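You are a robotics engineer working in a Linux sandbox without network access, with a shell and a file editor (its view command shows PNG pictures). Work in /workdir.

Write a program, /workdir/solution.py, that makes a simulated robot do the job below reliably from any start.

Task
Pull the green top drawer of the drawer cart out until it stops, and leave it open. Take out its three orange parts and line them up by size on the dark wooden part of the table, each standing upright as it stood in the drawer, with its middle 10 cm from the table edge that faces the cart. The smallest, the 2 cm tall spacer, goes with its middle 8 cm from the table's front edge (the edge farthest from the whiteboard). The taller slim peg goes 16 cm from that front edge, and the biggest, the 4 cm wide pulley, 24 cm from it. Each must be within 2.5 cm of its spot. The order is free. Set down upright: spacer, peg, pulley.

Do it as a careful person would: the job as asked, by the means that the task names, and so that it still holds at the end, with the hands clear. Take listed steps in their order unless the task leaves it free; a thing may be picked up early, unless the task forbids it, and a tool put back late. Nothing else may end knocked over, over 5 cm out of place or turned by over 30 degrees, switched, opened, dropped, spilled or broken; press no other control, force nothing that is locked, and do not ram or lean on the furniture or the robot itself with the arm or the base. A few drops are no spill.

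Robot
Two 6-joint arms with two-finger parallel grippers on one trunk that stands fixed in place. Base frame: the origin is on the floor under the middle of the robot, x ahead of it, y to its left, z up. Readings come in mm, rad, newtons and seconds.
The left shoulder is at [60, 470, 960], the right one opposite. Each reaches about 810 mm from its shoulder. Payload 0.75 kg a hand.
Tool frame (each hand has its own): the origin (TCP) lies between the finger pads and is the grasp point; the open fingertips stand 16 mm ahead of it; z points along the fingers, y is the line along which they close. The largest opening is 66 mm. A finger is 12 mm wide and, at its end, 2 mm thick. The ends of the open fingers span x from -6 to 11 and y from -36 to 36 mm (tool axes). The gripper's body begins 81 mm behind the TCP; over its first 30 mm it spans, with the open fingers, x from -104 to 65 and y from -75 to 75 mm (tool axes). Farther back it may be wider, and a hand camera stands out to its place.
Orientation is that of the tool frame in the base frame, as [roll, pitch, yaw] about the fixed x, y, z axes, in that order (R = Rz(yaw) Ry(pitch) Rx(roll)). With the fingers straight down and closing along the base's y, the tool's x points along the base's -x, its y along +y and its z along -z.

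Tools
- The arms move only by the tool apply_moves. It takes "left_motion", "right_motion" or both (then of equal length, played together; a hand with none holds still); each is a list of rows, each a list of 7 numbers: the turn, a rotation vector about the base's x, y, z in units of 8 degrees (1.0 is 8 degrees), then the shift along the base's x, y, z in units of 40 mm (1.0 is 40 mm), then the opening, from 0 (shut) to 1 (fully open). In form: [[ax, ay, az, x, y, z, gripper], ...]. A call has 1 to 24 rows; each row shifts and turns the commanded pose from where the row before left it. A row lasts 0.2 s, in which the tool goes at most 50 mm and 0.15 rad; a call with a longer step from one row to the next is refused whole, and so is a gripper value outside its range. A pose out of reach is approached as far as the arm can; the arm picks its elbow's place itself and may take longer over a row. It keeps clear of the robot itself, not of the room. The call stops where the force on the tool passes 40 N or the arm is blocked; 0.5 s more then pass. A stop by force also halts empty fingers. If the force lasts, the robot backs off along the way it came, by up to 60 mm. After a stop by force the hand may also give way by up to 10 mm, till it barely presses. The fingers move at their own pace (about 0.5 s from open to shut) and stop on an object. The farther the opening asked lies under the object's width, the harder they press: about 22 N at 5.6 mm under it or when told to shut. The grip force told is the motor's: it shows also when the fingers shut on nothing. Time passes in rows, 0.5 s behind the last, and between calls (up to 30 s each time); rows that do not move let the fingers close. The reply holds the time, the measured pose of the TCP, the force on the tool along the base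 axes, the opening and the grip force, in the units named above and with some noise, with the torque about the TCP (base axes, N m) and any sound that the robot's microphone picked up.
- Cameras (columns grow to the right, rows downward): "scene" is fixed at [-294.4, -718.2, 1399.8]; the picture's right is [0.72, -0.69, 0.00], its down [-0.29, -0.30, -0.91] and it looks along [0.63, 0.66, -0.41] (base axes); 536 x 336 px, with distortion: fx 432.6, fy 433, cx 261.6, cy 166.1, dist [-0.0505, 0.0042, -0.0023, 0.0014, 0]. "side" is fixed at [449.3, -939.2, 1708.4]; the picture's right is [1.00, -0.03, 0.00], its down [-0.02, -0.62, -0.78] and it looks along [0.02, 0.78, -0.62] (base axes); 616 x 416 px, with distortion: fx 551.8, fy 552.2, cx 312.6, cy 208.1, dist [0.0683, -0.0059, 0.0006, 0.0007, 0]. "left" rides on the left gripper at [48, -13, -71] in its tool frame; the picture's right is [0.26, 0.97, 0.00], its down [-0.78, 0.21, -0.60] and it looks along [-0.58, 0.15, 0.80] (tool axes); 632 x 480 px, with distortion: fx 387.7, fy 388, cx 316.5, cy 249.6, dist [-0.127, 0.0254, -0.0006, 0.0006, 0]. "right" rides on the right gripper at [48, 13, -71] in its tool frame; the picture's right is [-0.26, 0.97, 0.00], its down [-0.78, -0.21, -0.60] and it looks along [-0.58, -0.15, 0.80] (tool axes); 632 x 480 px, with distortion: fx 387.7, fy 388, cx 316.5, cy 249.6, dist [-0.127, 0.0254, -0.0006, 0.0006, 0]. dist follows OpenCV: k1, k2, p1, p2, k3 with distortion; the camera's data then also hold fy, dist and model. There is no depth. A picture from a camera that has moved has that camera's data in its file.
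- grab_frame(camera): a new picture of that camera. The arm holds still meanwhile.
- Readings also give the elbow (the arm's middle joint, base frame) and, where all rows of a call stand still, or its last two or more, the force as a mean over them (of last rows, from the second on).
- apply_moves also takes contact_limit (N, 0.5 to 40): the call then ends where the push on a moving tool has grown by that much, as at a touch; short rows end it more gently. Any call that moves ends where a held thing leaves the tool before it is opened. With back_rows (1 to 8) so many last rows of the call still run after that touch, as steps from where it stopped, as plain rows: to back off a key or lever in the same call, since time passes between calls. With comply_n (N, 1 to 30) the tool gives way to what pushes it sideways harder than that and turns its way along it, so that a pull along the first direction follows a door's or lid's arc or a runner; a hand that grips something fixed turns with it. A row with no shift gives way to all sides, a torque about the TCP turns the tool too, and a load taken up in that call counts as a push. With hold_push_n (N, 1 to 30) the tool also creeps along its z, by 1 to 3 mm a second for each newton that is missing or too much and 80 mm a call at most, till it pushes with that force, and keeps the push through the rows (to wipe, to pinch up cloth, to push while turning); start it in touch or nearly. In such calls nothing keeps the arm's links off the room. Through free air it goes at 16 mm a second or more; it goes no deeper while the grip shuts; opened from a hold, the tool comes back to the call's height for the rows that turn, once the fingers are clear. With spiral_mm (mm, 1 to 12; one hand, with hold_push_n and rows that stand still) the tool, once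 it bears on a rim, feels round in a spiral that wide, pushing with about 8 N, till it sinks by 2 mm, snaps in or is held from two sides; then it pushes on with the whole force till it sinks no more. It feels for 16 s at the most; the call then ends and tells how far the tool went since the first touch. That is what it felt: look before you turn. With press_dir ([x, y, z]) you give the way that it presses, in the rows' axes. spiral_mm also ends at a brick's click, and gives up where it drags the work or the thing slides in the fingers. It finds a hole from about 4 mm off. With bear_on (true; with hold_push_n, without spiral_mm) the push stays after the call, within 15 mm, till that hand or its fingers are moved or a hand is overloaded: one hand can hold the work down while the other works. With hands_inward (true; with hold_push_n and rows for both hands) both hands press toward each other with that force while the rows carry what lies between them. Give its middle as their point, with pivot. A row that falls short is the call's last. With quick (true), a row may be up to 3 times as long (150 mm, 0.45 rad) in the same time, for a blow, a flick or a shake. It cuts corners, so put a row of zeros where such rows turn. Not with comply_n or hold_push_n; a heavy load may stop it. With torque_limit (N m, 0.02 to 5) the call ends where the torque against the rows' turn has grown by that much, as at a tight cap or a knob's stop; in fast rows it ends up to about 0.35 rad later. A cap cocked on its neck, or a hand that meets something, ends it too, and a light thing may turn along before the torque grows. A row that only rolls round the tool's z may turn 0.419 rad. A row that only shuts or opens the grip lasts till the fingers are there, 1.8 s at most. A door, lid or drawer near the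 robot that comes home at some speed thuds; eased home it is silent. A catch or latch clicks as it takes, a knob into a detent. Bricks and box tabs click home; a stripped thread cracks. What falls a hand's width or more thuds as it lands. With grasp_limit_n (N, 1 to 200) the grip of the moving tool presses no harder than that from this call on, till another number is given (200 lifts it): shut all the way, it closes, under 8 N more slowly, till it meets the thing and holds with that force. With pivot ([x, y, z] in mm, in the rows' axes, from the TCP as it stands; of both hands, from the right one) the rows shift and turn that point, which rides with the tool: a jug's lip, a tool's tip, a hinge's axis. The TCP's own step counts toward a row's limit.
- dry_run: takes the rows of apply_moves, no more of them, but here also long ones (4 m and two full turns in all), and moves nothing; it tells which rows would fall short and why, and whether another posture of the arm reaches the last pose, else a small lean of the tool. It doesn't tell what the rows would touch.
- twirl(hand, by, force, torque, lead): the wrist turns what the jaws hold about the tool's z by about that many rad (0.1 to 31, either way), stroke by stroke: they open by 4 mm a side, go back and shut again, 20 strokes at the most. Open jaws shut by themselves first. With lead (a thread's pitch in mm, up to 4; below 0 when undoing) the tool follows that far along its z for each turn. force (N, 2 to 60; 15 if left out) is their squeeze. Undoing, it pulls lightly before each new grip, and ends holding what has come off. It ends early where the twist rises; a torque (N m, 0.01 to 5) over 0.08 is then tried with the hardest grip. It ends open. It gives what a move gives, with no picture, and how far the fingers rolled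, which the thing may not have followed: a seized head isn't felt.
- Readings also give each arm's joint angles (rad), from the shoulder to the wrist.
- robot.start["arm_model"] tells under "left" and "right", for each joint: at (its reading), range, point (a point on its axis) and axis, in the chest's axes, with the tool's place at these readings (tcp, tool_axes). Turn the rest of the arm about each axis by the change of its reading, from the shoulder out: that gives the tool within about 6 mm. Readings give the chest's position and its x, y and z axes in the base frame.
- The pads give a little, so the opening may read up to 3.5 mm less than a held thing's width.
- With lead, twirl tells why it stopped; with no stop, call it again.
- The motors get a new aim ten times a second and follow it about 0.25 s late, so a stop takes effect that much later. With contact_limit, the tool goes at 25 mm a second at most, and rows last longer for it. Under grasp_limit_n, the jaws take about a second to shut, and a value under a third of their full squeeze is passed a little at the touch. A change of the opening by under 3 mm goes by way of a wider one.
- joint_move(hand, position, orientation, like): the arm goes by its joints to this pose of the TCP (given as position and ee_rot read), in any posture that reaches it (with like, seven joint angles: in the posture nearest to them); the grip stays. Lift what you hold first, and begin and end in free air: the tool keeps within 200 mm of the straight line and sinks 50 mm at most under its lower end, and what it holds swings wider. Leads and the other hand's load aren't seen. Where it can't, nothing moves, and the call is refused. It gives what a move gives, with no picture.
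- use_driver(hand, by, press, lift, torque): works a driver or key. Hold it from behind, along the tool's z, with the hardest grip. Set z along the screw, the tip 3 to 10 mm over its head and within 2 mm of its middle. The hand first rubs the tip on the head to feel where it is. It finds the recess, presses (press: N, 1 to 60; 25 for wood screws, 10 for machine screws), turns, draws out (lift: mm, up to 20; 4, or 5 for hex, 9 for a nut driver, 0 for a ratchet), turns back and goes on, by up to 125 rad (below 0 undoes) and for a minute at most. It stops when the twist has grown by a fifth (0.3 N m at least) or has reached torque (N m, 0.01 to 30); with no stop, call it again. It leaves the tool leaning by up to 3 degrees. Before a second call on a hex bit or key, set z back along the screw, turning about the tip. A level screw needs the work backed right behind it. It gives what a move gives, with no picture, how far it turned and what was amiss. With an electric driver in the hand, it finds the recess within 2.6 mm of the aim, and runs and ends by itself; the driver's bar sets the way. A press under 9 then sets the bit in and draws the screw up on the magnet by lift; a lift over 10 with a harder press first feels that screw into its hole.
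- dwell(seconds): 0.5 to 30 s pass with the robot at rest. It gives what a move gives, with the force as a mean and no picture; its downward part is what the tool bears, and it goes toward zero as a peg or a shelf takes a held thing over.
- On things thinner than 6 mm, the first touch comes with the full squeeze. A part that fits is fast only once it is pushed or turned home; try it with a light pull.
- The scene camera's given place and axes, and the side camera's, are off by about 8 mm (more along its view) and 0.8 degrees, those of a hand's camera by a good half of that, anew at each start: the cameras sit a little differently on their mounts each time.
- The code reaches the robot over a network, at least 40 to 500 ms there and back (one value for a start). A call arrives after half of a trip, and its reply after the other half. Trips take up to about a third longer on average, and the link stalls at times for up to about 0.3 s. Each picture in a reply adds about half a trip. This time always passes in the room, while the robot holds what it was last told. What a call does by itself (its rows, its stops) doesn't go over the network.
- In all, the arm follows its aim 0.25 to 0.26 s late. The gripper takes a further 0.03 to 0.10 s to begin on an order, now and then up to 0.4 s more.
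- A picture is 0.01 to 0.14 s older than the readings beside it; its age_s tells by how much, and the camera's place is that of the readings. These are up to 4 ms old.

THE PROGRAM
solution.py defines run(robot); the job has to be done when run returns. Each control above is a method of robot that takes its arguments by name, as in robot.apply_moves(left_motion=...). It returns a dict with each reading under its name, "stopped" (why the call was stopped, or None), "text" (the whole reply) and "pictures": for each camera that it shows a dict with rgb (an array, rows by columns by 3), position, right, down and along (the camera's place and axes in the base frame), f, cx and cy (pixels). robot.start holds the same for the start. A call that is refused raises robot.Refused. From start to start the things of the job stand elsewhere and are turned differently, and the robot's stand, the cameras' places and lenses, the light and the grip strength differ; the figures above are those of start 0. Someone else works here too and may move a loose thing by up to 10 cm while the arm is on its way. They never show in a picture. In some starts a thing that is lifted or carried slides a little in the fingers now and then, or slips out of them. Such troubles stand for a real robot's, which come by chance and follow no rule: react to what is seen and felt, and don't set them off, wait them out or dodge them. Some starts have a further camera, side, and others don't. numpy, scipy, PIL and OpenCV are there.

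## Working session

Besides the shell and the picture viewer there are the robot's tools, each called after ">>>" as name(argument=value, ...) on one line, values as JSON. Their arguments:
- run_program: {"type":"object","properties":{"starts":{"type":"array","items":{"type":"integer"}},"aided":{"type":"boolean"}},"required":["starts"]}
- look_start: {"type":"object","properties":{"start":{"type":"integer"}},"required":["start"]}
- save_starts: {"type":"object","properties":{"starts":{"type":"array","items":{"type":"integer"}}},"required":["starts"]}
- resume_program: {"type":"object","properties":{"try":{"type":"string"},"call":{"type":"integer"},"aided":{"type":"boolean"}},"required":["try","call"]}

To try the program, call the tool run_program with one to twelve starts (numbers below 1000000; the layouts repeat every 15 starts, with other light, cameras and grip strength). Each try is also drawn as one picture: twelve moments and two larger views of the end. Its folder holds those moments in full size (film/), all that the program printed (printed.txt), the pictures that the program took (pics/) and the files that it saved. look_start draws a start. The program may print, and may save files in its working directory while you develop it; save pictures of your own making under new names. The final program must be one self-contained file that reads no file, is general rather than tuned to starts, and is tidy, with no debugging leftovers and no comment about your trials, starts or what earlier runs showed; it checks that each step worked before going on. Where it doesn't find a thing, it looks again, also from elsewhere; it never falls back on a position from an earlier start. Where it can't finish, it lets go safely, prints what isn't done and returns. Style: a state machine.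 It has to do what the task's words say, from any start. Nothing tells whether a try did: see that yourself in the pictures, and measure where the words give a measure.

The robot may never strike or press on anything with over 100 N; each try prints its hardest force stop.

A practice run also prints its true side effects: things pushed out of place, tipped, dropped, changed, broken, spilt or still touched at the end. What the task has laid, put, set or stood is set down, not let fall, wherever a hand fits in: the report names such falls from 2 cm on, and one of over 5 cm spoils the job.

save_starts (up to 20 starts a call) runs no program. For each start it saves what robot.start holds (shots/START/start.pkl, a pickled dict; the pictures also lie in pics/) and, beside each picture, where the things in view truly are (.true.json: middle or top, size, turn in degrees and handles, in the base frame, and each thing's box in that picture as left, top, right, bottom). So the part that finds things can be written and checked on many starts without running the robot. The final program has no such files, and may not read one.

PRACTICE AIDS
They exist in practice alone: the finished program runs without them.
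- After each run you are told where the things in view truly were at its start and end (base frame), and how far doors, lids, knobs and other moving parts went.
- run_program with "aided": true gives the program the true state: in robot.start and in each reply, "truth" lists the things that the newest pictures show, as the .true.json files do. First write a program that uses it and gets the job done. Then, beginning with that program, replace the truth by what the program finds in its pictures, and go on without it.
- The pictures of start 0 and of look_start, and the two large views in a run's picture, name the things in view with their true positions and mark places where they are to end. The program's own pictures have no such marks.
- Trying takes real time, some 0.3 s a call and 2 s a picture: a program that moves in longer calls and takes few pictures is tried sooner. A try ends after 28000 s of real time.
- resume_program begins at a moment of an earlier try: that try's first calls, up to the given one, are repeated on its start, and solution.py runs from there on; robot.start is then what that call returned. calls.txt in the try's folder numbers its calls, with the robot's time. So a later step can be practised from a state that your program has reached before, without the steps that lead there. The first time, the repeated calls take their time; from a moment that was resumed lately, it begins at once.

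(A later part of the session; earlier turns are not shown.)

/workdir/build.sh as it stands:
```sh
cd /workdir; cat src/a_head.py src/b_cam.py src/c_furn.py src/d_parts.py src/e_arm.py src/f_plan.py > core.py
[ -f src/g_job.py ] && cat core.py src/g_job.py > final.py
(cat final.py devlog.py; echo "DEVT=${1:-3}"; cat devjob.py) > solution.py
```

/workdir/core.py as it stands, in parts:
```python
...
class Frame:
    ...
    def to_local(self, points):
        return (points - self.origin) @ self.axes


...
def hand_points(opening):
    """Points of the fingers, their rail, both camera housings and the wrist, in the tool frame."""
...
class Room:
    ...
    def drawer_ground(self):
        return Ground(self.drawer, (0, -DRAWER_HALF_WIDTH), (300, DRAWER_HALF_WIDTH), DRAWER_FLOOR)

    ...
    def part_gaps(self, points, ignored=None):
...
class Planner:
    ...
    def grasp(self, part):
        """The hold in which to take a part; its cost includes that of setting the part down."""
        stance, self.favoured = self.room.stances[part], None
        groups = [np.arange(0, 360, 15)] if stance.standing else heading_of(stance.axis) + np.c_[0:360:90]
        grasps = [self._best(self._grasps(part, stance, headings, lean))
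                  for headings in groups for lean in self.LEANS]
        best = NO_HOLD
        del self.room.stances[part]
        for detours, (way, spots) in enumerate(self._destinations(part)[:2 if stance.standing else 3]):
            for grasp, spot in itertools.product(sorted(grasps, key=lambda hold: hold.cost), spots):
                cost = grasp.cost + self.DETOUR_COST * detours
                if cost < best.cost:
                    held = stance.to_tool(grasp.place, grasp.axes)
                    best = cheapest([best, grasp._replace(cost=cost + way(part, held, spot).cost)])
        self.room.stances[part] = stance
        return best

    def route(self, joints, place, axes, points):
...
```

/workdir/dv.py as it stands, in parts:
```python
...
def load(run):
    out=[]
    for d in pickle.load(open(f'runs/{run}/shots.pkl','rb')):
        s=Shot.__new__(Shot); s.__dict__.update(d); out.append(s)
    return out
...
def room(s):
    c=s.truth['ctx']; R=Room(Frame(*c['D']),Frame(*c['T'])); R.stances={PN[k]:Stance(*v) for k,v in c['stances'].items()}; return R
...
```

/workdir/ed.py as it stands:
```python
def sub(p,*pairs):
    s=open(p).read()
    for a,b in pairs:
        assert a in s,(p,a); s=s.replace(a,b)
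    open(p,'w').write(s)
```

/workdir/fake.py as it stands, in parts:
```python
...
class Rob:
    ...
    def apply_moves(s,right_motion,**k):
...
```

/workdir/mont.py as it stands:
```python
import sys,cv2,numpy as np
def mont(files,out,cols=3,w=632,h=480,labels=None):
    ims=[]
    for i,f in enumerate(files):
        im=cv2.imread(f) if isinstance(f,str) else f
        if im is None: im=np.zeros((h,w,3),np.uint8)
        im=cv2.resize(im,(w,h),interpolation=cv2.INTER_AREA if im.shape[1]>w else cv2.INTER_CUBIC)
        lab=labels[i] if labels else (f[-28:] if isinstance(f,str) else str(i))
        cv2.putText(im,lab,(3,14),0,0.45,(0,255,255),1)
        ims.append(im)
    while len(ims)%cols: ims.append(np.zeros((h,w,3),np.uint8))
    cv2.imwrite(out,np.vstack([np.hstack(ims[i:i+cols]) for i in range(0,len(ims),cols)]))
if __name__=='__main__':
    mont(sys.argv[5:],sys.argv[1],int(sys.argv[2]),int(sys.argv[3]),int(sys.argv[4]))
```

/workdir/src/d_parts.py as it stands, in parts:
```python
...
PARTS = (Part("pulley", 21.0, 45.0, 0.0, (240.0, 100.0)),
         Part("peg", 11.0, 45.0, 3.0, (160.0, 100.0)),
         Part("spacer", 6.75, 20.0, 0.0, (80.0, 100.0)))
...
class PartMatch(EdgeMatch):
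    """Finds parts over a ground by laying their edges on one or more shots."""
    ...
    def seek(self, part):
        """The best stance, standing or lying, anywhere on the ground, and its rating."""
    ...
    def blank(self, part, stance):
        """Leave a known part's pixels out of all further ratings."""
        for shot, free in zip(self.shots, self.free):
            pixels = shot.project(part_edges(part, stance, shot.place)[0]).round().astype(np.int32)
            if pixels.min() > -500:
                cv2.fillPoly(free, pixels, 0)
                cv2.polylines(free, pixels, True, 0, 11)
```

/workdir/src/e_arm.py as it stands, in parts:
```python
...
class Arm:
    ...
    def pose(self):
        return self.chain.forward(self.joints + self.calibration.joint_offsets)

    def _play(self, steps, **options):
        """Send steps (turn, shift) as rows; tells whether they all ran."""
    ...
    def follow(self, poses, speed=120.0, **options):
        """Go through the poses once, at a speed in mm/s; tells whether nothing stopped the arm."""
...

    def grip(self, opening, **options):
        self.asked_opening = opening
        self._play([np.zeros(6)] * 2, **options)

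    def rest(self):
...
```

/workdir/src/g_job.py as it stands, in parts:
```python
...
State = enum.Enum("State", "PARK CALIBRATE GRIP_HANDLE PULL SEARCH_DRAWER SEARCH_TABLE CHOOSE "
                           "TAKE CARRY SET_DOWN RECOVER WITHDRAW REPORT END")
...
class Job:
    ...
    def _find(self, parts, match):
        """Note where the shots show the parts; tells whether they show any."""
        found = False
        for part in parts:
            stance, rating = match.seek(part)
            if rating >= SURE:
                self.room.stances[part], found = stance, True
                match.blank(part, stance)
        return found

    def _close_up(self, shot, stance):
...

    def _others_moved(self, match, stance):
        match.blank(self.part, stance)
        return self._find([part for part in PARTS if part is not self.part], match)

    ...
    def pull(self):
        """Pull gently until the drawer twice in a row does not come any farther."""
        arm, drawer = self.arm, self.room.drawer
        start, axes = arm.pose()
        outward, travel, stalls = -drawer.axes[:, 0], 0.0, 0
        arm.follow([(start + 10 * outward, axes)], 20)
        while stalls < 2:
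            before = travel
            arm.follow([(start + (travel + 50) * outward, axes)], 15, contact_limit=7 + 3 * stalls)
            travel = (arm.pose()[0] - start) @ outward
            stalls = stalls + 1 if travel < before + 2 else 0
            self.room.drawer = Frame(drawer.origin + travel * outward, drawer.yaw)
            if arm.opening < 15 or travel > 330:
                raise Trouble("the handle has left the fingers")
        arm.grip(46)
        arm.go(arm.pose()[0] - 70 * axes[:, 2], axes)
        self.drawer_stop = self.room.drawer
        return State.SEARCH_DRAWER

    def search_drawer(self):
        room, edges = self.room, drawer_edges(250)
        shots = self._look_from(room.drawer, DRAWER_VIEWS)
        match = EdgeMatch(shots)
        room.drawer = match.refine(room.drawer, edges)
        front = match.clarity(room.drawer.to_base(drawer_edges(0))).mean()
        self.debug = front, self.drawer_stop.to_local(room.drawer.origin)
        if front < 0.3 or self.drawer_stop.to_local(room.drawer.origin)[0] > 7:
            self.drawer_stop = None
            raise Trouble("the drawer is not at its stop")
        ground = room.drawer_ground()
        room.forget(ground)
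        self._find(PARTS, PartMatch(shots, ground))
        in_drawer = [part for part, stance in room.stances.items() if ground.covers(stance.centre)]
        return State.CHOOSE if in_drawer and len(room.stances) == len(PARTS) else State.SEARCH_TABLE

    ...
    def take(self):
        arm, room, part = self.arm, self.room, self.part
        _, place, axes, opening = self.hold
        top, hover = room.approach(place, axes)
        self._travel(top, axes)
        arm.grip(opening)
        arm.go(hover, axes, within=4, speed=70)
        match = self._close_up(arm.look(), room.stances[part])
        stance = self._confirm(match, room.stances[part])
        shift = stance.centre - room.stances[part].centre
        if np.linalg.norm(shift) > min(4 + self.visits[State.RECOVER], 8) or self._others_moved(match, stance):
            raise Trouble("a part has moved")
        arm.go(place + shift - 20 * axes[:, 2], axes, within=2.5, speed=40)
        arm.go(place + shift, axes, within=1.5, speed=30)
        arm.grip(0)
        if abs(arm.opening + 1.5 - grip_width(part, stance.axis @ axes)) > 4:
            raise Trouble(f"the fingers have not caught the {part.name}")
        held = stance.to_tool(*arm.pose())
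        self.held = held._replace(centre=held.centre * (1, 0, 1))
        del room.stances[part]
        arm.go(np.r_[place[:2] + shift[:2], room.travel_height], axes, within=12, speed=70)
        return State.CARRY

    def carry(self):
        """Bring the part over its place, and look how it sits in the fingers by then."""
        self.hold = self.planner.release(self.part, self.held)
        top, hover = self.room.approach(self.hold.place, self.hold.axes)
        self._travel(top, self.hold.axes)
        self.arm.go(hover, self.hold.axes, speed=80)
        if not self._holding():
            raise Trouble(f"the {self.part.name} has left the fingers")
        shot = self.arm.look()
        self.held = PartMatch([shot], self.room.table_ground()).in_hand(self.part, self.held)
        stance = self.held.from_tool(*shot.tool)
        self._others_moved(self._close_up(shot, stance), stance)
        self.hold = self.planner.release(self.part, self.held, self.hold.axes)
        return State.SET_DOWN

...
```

```bash
cd /workdir && cat v/ldrawer.txt | cut -c1-200; cat v/ltable.txt | cut -c1-200
```

```text
0 815,-250 pulley [187.  20.] 67 takes4 gap3 237s Done.
1 865,-250 pulley [106.  62.] -112 takes3 gap5 20s Done.
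2 815,-200 pulley [156. -58.] 144 takes4 gap6 40s Done.
3 815,-300 pulley [108.  -4.] -34 takes3 gap2 16s Done.
4 815,-250 pulley [180.   8.] -63 takes4 gap3 125s Done.
5 815,-250 peg [ 81. -98.] 175 takes3 gap8 66s Done.
6 865,-250 peg [97. 97.] -133 takes1 gap8 6s CHOOSE: cannot find or reach the peg / Not done: the peg is not seen standing on its sp
7 815,-200 peg [ 66. -40.] 81 takes2 gap8 6s Done.
8 815,-300 peg [172.  72.] -115 takes2 gap6 8s Done.
9 815,-250 peg [167.  44.] 143 takes2 gap2 7s Done.
10 815,-250 spacer [61. 75.] 16 takes1 gap0 4s Done.
11 865,-250 spacer [119.  23.] -46 takes2 gap1 13s Done.
12 815,-200 spacer [212. -70.] -90 takes2 gap5 18s Done.
13 815,-300 spacer [190.  69.] 49 takes2 gap5 65s Done.
14 815,-250 spacer [91. 45.] 61 takes1 gap5 3s Done.
15 815,-250 pulley [112.  88.] -124 takes3 gap6 8s Done.
16 865,-250 pulley [151. -65.] -66 takes4 gap2 39s Done.
17 815,-200 pulley [ 99. -14.] -77 takes4 gap7 29s Done.
18 815,-300 pulley [130.  28.] 11 takes4 gap2 50s Done.
19 815,-250 pulley [155.  53.] -112 takes3 gap8 8s Done.
20 815,-250 peg [123. -18.] -44 takes2 gap8 13s Done.
21 865,-250 peg [41. 26.] 105 takes3 gap8 34s Done.
22 815,-200 peg [145.  -8.] -32 takes3 gap0 33s Done.
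23 815,-300 peg [51. 30.] -46 takes2 gap5 6s Done.
24 815,-250 peg [120.  13.] 153 takes2 gap6 12s Done.
25 815,-250 spacer [ 19. -63.] -58 takes0 gap68 3s CHOOSE: cannot find or reach the spacer / Not done: the spacer is not seen standing on its
26 865,-250 spacer [  66. -100.] -177 takes2 gap5 31s Done.
27 815,-200 spacer [ 81. -84.] 109 takes1 gap5 3s Done.
28 815,-300 spacer [196.  59.] 53 takes2 gap5 86s Done.
29 815,-250 spacer [120.   4.] -18 takes1 gap1 7s Done.
28 clean
0 815,-250 pulley [253. 113.] 67 takes2 gap8 91s CHOOSE: cannot find or reach the pulley / Not done: the pulley is not seen standing on its
1 865,-250 pulley [149. 140.] -112 takes3 gap5 15s Done.
2 815,-200 pulley [213.  63.] 144 takes4 gap6 31s Done.
3 815,-300 pulley [151.  97.] -34 takes3 gap3 24s Done.
```

```bash
cd /workdir && sed -n '72p' runs/010_start23/spy.txt | cut -c1-200; sed -n '70,74p' runs/010_start23/calls.txt | cut -c1-500; cat > solution.py <<'E'
import numpy as np
def run(robot):
    print(robot.start['text'][:700].split('\n')[0:2], robot.start['stopped'])
    print(robot.start['right_position'],robot.start['right_wrist_force'])
    for i in range(6):
        r=robot.apply_moves(right_motion=[[0,0,0,-3/40,0,0,0]])
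        print(r['right_position'],r['right_wrist_force'],r['right_ft_torque'],r['stopped'])
        if r['stopped']: break
E
```

```text
# -> PULL tcp [ 634.9 -287.   847.5] D [ 651.  -286.8  852.6] 0.86 T [ 266.5 -114.5  738.2] 1.08
70 119.6 s apply_moves
71 123.3 s apply_moves
72 124.6 s apply_moves
73 126.0 s apply_moves
74 127.3 s apply_moves
```

>>> resume_program(try="010_start23", call=71)

```text
start 23: the program ran to its end; ended at 129 s after 6 calls; force stops 0; side effects: cart drawer is still touched; picture: runs/011_start23/film.png
truly, at the start (base frame, mm): green cart drawer middle [815.0, -300.0, 800.0], slid to 26.0 (shut 0.0, open 260.0); long printed spacer middle [700.0, -217.0, 797.0], turned -99.0 degrees; solid printed peg middle [694.0, -286.0, 809.0], turned 18.0 degrees; printed pulley middle [763.0, -229.0, 809.0], turned -8.0 degrees; heat shrink pack middle [717.0, -340.0, 872.0], turned -90.0 degrees; sticky note block middle [653.0, -225.0, 727.0], turned -82.0 degrees; voltage converter board middle [657.0, 76.0, 748.0], turned 118.0 degrees; bus adapter board middle [662.0, 130.0, 746.0], turned -29.0 degrees
truly, at the end (base frame, mm): green cart drawer middle [607.0, -300.0, 800.0], slid to 233.9 (shut 0.0, open 260.0); long printed spacer middle [493.0, -217.0, 797.0], turned -99.0 degrees; work table top [762.0, 490.0, 740.0], turned -90.0 degrees; solid printed peg middle [487.0, -286.0, 809.0], turned 18.0 degrees; printed pulley middle [556.0, -229.0, 809.0], turned -8.0 degrees; sticky note block middle [653.0, -225.0, 727.0], turned -82.0 degrees; heat shrink pack middle [717.0, -340.0, 872.0], turned -90.0 degrees; upper maroon cart drawer middle [729.0, -300.0, 715.0], slid to 112.0 (shut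 0.0, open 260.0); sanding sheet pack middle [825.0, -255.0, 879.0], turned 180.0 degrees; lower maroon cart drawer middle [781.0, -300.0, 630.0], slid to 60.0 (shut 0.0, open 260.0); printed mount block middle [550.0, 470.0, 748.0], turned -87.0 degrees; printed mount block middle [550.0, 535.0, 748.0], turned -95.0 degrees; voltage converter board middle [657.0, 76.0, 748.0], turned 118.0 degrees
truly, parts that move: green cart drawer slides from 0 (shut) to 260 (open) mm: 26 at the start, 26 to 233.9 on the way, 233.9 at the end; upper maroon cart drawer slides from 0 (shut) to 260 (open) mm: 112 at the start, 112 to 112 on the way, 112 at the end; lower maroon cart drawer slides from 0 (shut) to 260 (open) mm: 60 at the start, 60 to 60 on the way, 60 at the end; orange cart drawer slides from 0 (shut) to 260 (open) mm: 0 at the start, 0 to 0 on the way, 0 at the end; yellow cart drawer slides from 0 (shut) to 260 (open) mm: 0 at the start, 0 to 0 on the way, 0 at the end
['time: 123.3', 'left_position: [328.5, 399.4, 1093.3]'] stopped in row 15 (right hand): the force on the tool changed by as much as was asked; the commanded pose now lies on the row's line, as far along as the tool got
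[444.8, -289.3, 847.5] [-10.0, -5.7, 1.1]
[444.7, -289.3, 847.5] [5.7, 1.5, 0.1] [0.3, 0.23, 0.13] None
[444.5, -289.2, 847.4] [11.2, 4.9, -0.4] [0.19, 0.13, 0.04] None
[442.3, -289.1, 847.3] [13.9, 5.8, -0.9] [0.25, 0.21, 0.12] None
[439.4, -289.0, 847.4] [14.1, 6.1, 0.0] [0.19, 0.11, 0.03] None
[436.5, -289.3, 847.2] [13.8, 8.5, 0.7] [-0.19, -0.03, -0.25] None
[433.5, -289.1, 847.3] [13.2, 8.5, 0.0] [-0.1, 0.01, -0.18] None
```

>>> resume_program(try="010_start29", call=64)

```text
start 29: the program ran to its end; ended at 130 s after 5 calls; force stops 1, the hardest at 40 N; side effects: cart drawer is still touched; picture: runs/012_start29/film.png
truly, at the start (base frame, mm): green cart drawer middle [815.0, -300.0, 800.0], slid to 26.0 (shut 0.0, open 260.0); work table top [763.0, 490.0, 740.0], turned -90.0 degrees; solid printed peg middle [725.0, -297.0, 809.0], turned 151.0 degrees; printed pulley middle [780.0, -234.0, 809.0], turned -154.0 degrees; heat shrink pack middle [717.0, -340.0, 872.0], turned -90.0 degrees; sticky note block middle [653.0, -225.0, 727.0], turned -82.0 degrees; voltage converter board middle [657.0, 76.0, 748.0], turned 118.0 degrees
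truly, at the end (base frame, mm): green cart drawer middle [581.0, -300.0, 800.0], slid to 260.0 (shut 0.0, open 260.0); work table top [763.0, 490.0, 740.0], turned -90.0 degrees; solid printed peg middle [491.0, -297.0, 809.0], turned 151.0 degrees; printed pulley middle [547.0, -234.0, 809.0], turned -154.0 degrees; heat shrink pack middle [717.0, -340.0, 872.0], turned -90.0 degrees; upper maroon cart drawer middle [729.0, -300.0, 715.0], slid to 112.0 (shut 0.0, open 260.0); printed corner brace middle [758.0, -382.0, 626.0], turned -80.0 degrees; printed mount block middle [550.0, 470.0, 748.0], turned -87.0 degrees; sanding sheet pack middle [825.0, -255.0, 879.0], turned 180.0 degrees; lower maroon cart drawer middle [781.0, -300.0, 630.0], slid to 60.0 (shut 0.0, open 260.0); printed mount block middle [550.0, 535.0, 748.0], turned -95.0 degrees
truly, parts that move: green cart drawer slides from 0 (shut) to 260 (open) mm: 26 at the start, 26 to 260 on the way, 260 at the end; upper maroon cart drawer slides from 0 (shut) to 260 (open) mm: 112 at the start, 112 to 112 on the way, 112 at the end; lower maroon cart drawer slides from 0 (shut) to 260 (open) mm: 60 at the start, 60 to 60 on the way, 60 at the end; orange cart drawer slides from 0 (shut) to 260 (open) mm: 0 at the start, 0 to 0 on the way, 0 at the end
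['time: 125.1', 'left_position: [327.0, 399.9, 1095.3]'] stopped in row 11 (right hand): the force on the tool changed by as much as was asked; the commanded pose now lies on the row's line, as far along as the tool got
[409.9, -295.1, 844.1] [-3.8, -4.1, -0.1]
[409.9, -295.1, 844.1] [8.1, -0.4, -0.3] [0.61, 0.13, 0.34] None
[409.8, -295.0, 844.1] [16.5, 3.2, -0.2] [0.44, 0.59, 0.29] None
[409.7, -295.0, 844.1] [26.0, 9.4, -0.6] [-0.04, 0.71, -0.09] None
[409.6, -295.0, 844.2] [35.8, 12.3, -3.6] [-0.27, 0.68, -0.19] None
[409.7, -295.0, 844.2] [4.9, -0.9, 0.9] [-0.14, 0.76, -0.14] stopped in row 1 (right hand): the force on the tool passed its limit at 40 N (the readings are from after the stop); the commanded pose is now the measured one
```

```bash
cd /workdir && python3 - <<'E'
from ed import sub
sub('src/e_arm.py',('''    def grip(self, opening, **options):
        self.asked_opening = opening
        self._play([np.zeros(6)] * 2, **options)
''','''    def tug(self, direction):
        """Pull harder little by little, up to 30 N; tells whether what the hand holds comes along."""
        start, step = self.pose()[0], np.r_[0, 0, 0, 1.5 * direction]
        for count in range(1, 16):
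            if not self._play([step]):
                return False
            if (self.pose()[0] - start) @ direction > 3:
                return True
            if -self.force @ direction > 30:
                break
        self._play([-step] * count)
        return False

    def grip(self, opening):
        self.asked_opening = opening
        self._play([np.zeros(6)] * 2)
'''))
sub('src/g_job.py',('''        """Pull gently until the drawer twice in a row does not come any farther."""
        arm, drawer = self.arm, self.room.drawer
        start, axes = arm.pose()
        outward, travel, stalls = -drawer.axes[:, 0], 0.0, 0
        arm.follow([(start + 10 * outward, axes)], 20)
        while stalls < 2:
            before = travel
            arm.follow([(start + (travel + 50) * outward, axes)], 15, contact_limit=7 + 3 * stalls)
            travel = (arm.pose()[0] - start) @ outward
            stalls = stalls + 1 if travel < before + 2 else 0
            self.room.drawer''','''        """Pull gently until something resists; it is the stop if a firmer tug does not get past it."""
        arm, drawer = self.arm, self.room.drawer
        start, axes = arm.pose()
        outward, travel, running = -drawer.axes[:, 0], 0.0, True
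        arm.follow([(start + 10 * outward, axes)], 20)
        while running:
            onward = start + (travel + 50) * outward
            running = arm.follow([(onward, axes)], 15, contact_limit=7) or arm.tug(outward)
            travel = (arm.pose()[0] - start) @ outward
            self.room.drawer'''),('''        self.debug = front, self.drawer_stop.to_local(room.drawer.origin)
''',''))
E
sed -i "/LOG('front'/d" devjob.py; sh build.sh 6; python3 -c "import solution"; grep -n -B12 -A25 "a part has moved" runs/010_start22/spy.txt | grep -v "rest<\|dwell" | cut -c1-150; cat v/ltable.txt | cut -c1-170
```

```text
104-82 172.1 grip<g<take<g 2r [0. 0. 0.]  p[524.4, -226.6, 895.5] F[3.6, 0.3, 4.6] o62.0/0.0 q[  17.1   36.9   71.3   30.2   73.3 -100.3] 
105-# grip (62.0,) tcp [ 524.6 -223.5  894.7]
106-83 173.7 go<take<g 3r [  1.4   2.7 -39.9]  p[525.3, -222.9, 858.2] F[4.0, 0.7, 4.8] o62.0/0.1 q[  17.4   40.    73.2   31.3   68.8 -104. ] 
108-85 look<look2<g<g<take grab_frame shot19
109-# settle pulley [ 520.8 -197.5  807. ] [0.0, 0.0, 1.0] 1.01
110-# settle peg [ 457.5 -233.1  806.2] [0.0, 0.0, 1.0] 0.25
111-# settle peg [ 415.1 -230.1  793.9] [0.98, 0.18, 0.0] 0.32
112-# settle peg [ 424.3 -233.9  797.7] [-0.99, 0.13, 0.0] 0.25
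113-# settle spacer [ 425.5 -232.5  792.3] [0.0, 0.0, 1.0] 0.81
114-# settle spacer [ 422.5 -230.1  793.9] [0.83, -0.55, 0.0] 0.87
115-# settle spacer [ 422.5 -230.1  793.9] [-0.83, 0.55, 0.0] 0.87
116:TAKE: a part has moved
118-87 179.0 grip<g<_back_out<recover 2r [0. 0. 0.]  p[524.1, -222.5, 855.0] F[-12.4, -4.5, 2.6] o66.0/0.0 q[  17.5   40.3   73.3   31.3   68.7 -104.2
119-# grip (66.0,) tcp [ 524.3 -219.5  854.1]
120-88 180.7 go<_back_out<recover 4r [ 5.7 -0.1 65.1]  p[525.7, -221.2, 897.9] F[0.0, 0.8, -9.3] o66.0/0.0 q[  17.5   37.9   69.2   30.3   74.8 -100.7
121-# -> SEARCH_DRAWER tcp [ 525.8 -218.   897.1]
122-89 182.1 grip<g<_look_from<search_drawer 2r [0. 0. 0.]  p[526.1, -221.3, 898.8] F[0.3, 1.1, -8.6] o66.0/0.2 q[  17.5   37.8   69.1   30.3   74.9 -
123-# grip (66.0,) tcp [ 526.2 -218.1  898. ]
124-90 186.1 go<_travel<_look_from 15r [-22.6  18.4  47. ]  p[507.1, -204.4, 943.1] F[3.2, 0.9, -7.7] o66.0/0.1 q[26.  33.5 64.  12.4 81.1 -8. ] 
125-91 190.0 go<_travel<_look_from 15r [-22.7  17.4  46.4]  p[487.0, -185.9, 992.9] F[8.6, 4.9, -4.0] o66.0/0.1 q[34.1 29.2 61.  -1.2 85.6 82.4] 
127-93 look<look2<g<g<_look_from grab_frame shot20
128-94 197.0 go<_travel<_look_from 20r [-31.2 -51.   20.5]  p[457.4, -235.2, 1018.3] F[3.1, 3.8, -5.7] o66.0/0.1 q[30.2 24.8 63.2  0.8 97.2 -0.1] 
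130-96 look<look2<g<g<_look_from grab_frame shot21
131-97 204.0 go<_travel<_look_from 20r [ 84.8 -63.7 -37.7]  p[536.3, -299.8, 996.9] F[-14.0, -5.0, -2.7] o66.0/0.1 q[  19.    28.3   61.6    1.6   87.
133-99 look<look2<g<g<_look_from grab_frame shot22
134-# settle pulley [ 520.3 -197.2  807.4] [0.0, 0.0, 1.0] 1.27
135-# settle pulley [ 521.3 -196.6  806.1] [0.24, -0.97, 0.0] 0.85
136-# settle pulley [ 521.3 -196.6  806.1] [-0.24, 0.97, 0.0] 0.85
137-# settle peg [ 449.3 -253.2  810. ] [0.0, 0.0, 1.0] 1.02
138-# settle peg [ 436.9 -252.   823.1] [0.98, -0.2, 0.0] 0.79
139-# settle peg [ 438.3 -256.2  804.9] [-1.0, 0.02, 0.0] 0.68
140-# settle spacer [ 454.2 -184.6  796.3] [0.0, 0.0, 1.0] 1.22
141-# settle spacer [ 454.8 -185.4  798. ] [0.44, -0.9, 0.0] 0.96
0 815,-250 pulley [253. 113.] 67 takes2 gap8 91s CHOOSE: cannot find or reach the pulley / Not done: the pulley is not seen standing on its
1 865,-250 pulley [149. 140.] -112 takes3 gap5 15s Done.
2 815,-200 pulley [213.  63.] 144 takes4 gap6 31s Done.
3 815,-300 pulley [151.  97.] -34 takes3 gap3 24s Done.
4 815,-250 pulley [139. 136.] 141 takes8 gap8 128s Not done: the pulley is not seen standing on its
5 815,-250 peg [117.  31.] 175 takes2 gap8 7s Done.
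6 865,-250 peg [137. 164.] -133 takes2 gap8 8s Done.
7 815,-200 peg [99. 74.] 81 takes8 gap8 178s Not done: the peg is not seen standing on its sp
8 815,-300 peg [151.  83.] -141 takes2 gap5 7s Done.
9 815,-250 peg [244. 158.] 31 takes1 gap8 11s CHOOSE: cannot find or reach the peg / Not done: the peg is not seen standing on its sp
10 815,-250 spacer [ 93. 153.] 16 takes2 gap5 40s Done.
11 865,-250 spacer [ 78. 170.] -10 takes2 gap5 26s Done.
12 815,-200 spacer [280.  50.] -90 takes0 gap68 4s CHOOSE: cannot find or reach the spacer / Not done: the spacer is not seen standing on its
13 815,-300 spacer [253. 149.] 49 takes0 gap69 4s CHOOSE: cannot find or reach the spacer / Not done: the spacer is not seen standing on its
14 815,-250 spacer [130. 132.] 61 takes0 gap68 25s CHOOSE: cannot find or reach the spacer / Not done: the spacer is not seen standing on its
15 815,-250 pulley [ 90. 127.] 154 takes8 gap8 95s Not done: the pulley is not seen standing on its
16 865,-250 pulley [ 65. 144.] 136 takes4 gap4 78s Done.
17 815,-200 pulley [140.  91.] -77 takes3 gap2 18s Done.
```

```bash
cd /workdir && cat vs.py; cat dv.py | head -60; python3 vs.py 010_start22 17,19,21 3 500
```

```text
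from dv import *
import sys
run,who=sys.argv[1].split(','),sys.argv[2].split(','); cols=int(sys.argv[3]); w=int(sys.argv[4])
ims=[];L=[]
for r in run:
  for i,s in enumerate(load(r)):
    if s.truth['ctx']['who'] in who or str(i) in who: ims.append(bgr(s,1,.9)); L.append(f"{r} {i} {s.truth['ctx']['who']}")
mont(ims,'v/a.png',cols,w,w*480//632,L)
import importlib,pickle,sys,glob
from core import *
from mont import mont
from vis import dots,bgr,dense
np.set_printoptions(suppress=True,linewidth=200,precision=1)
def load(run):
    out=[]
    for d in pickle.load(open(f'runs/{run}/shots.pkl','rb')):
        s=Shot.__new__(Shot); s.__dict__.update(d); out.append(s)
    return out
def tomo(shots,fr,axis,span,us,zs):
    # edge support of lines along local axis
    U,Z=np.meshgrid(us,zs); P=np.zeros(U.shape+(len(span),3)); P[...,axis]=span; P[...,1-axis]=U[...,None]; P[...,2]=Z[...,None]
    P=fr.to_base(P); tot=0; n=0
    for s in shots:
        uv=s.project(P); t=unit(s.project(P+fr.axes[:,axis])-uv+1e-9); nn=t[...,::-1]*[1,-1]
        m=sample(s.past_fingers(5).astype(np.float32),uv)>.9
        g=np.stack([(sample(np.sqrt(s.rgb[...,c].astype(np.float32)),uv+.6*nn)-sample(np.sqrt(s.rgb[...,c].astype(np.float32)),uv-.6*nn))*m for c in range(3)],-1)
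        ok=m.mean(-1)>.5
        tot=tot+np.sqrt(np.linalg.norm(g.sum(-2),axis=-1)/np.maximum(m.sum(-1),1))*ok; n=n+ok
    return tot/(n+.5)
def show(T,us,zs,sc):
    im=cv2.applyColorMap((255*np.clip((T-np.percentile(T,30))/(T.max()-np.percentile(T,30)),0,1)).astype(np.uint8),cv2.COLORMAP_INFERNO); im=cv2.resize(im,None,fx=sc,fy=sc)
    for i,u in enumerate(us):
        if abs(u%10)<1e-6:
            cv2.putText(im,str(int(u)),(i*sc-10,10),0,.35,(255,255,255))
            for j,z in enumerate(zs):
                if abs(z%10)<1e-6: cv2.circle(im,(i*sc+sc//2,j*sc+sc//2),1,(255,255,0),-1); cv2.putText(im,str(int(z)),(0,j*sc+6),0,.35,(255,255,255))
    return im
PN={p.name:p for p in PARTS}; TN={'pulley':'printed pulley','peg':'solid printed peg','spacer':'long printed spacer'}
def runs(*a): return sorted(sum(([d[5:] for d in glob.glob(f'runs/{x}_start*')] for x in a),[]),key=lambda d:int(d.split('start')[1]))
def room(s):
    c=s.truth['ctx']; R=Room(Frame(*c['D']),Frame(*c['T'])); R.stances={PN[k]:Stance(*v) for k,v in c['stances'].items()}; return R
def draw(im,s,p,st,col=(0,255,0),sc=1): dots(im,s.project(part_edges(p,st,s.place)[0])[0],col,sc,r=1)
def who(s): return s.truth['ctx']['who']
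```

View /workdir/v/a.png

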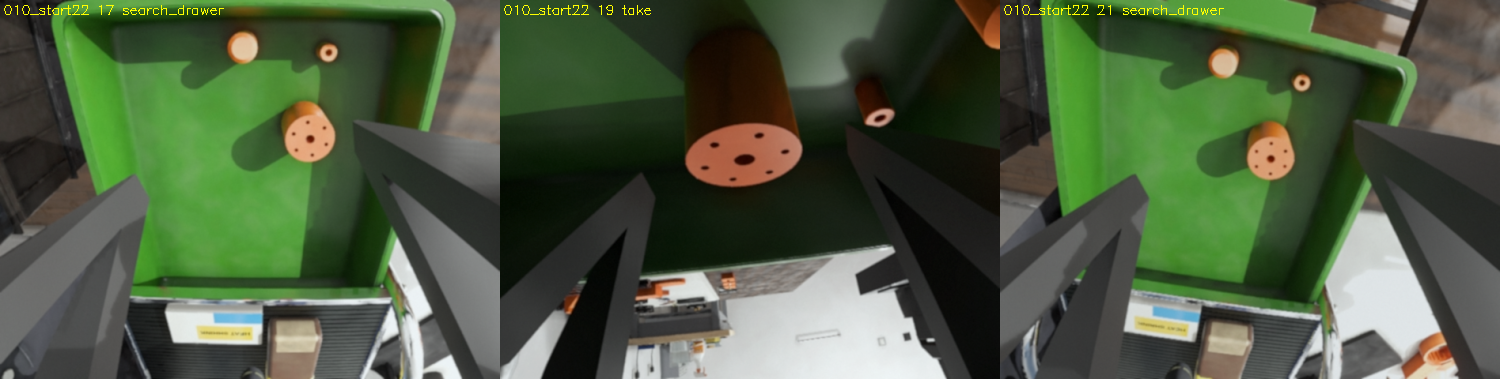

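```bash
cd /workdir && python3 - <<'E'
from ed import sub
sub('src/d_parts.py',('''            if pixels.min() > -500:
                cv2.fillPoly(free, pixels, 0)
                cv2.polylines(free, pixels, True, 0, 11)
''','''            pixels = pixels[None, pixels.min(2) > -1000]
            if pixels.size:
                cv2.fillPoly(free, pixels, 0)
                cv2.polylines(free, pixels, True, 0, 11)
'''))
sub('src/g_job.py',('''    def _others_moved(self, match, stance):
        match.blank(self.part, stance)
        return self._find(''','''    def _update_others(self, match, stance):
        """Note any other part that a close-up shows in a new place."""
        match.blank(self.part, stance)
        self._find('''),
('''        """Note where the shots show the parts; tells whether they show any."""
        found = False
''','''        """Note where the shots show the parts."""
'''),('''                self.room.stances[part], found = stance, True
                match.blank(part, stance)
        return found
''','''                self.room.stances[part] = stance
                match.blank(part, stance)
'''),
('''        if np.linalg.norm(shift) > min(4 + self.visits[State.RECOVER], 8) or self._others_moved(match, stance):
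''','''        self._update_others(match, stance)
        crowded = room.part_gaps(place + hand_points(opening) @ axes.T, part).min() < 1
        if crowded or np.linalg.norm(shift) > min(4 + self.visits[State.RECOVER], 8):
'''),('self._others_moved(self._close','self._update_others(self._close'))
E
sh build.sh 6; python3 -c "
from dv import *
s=load('010_start22')[19]; R=room(s); m=PartMatch([s],R.drawer_ground())
for p,st in R.stances.items(): m.blank(p,st)
print([(p.name,m.seek(p)[1]) for p in PARTS])"
```

```text
[('pulley', 0.0), ('peg', 0.0), ('spacer', 0.0)]
```

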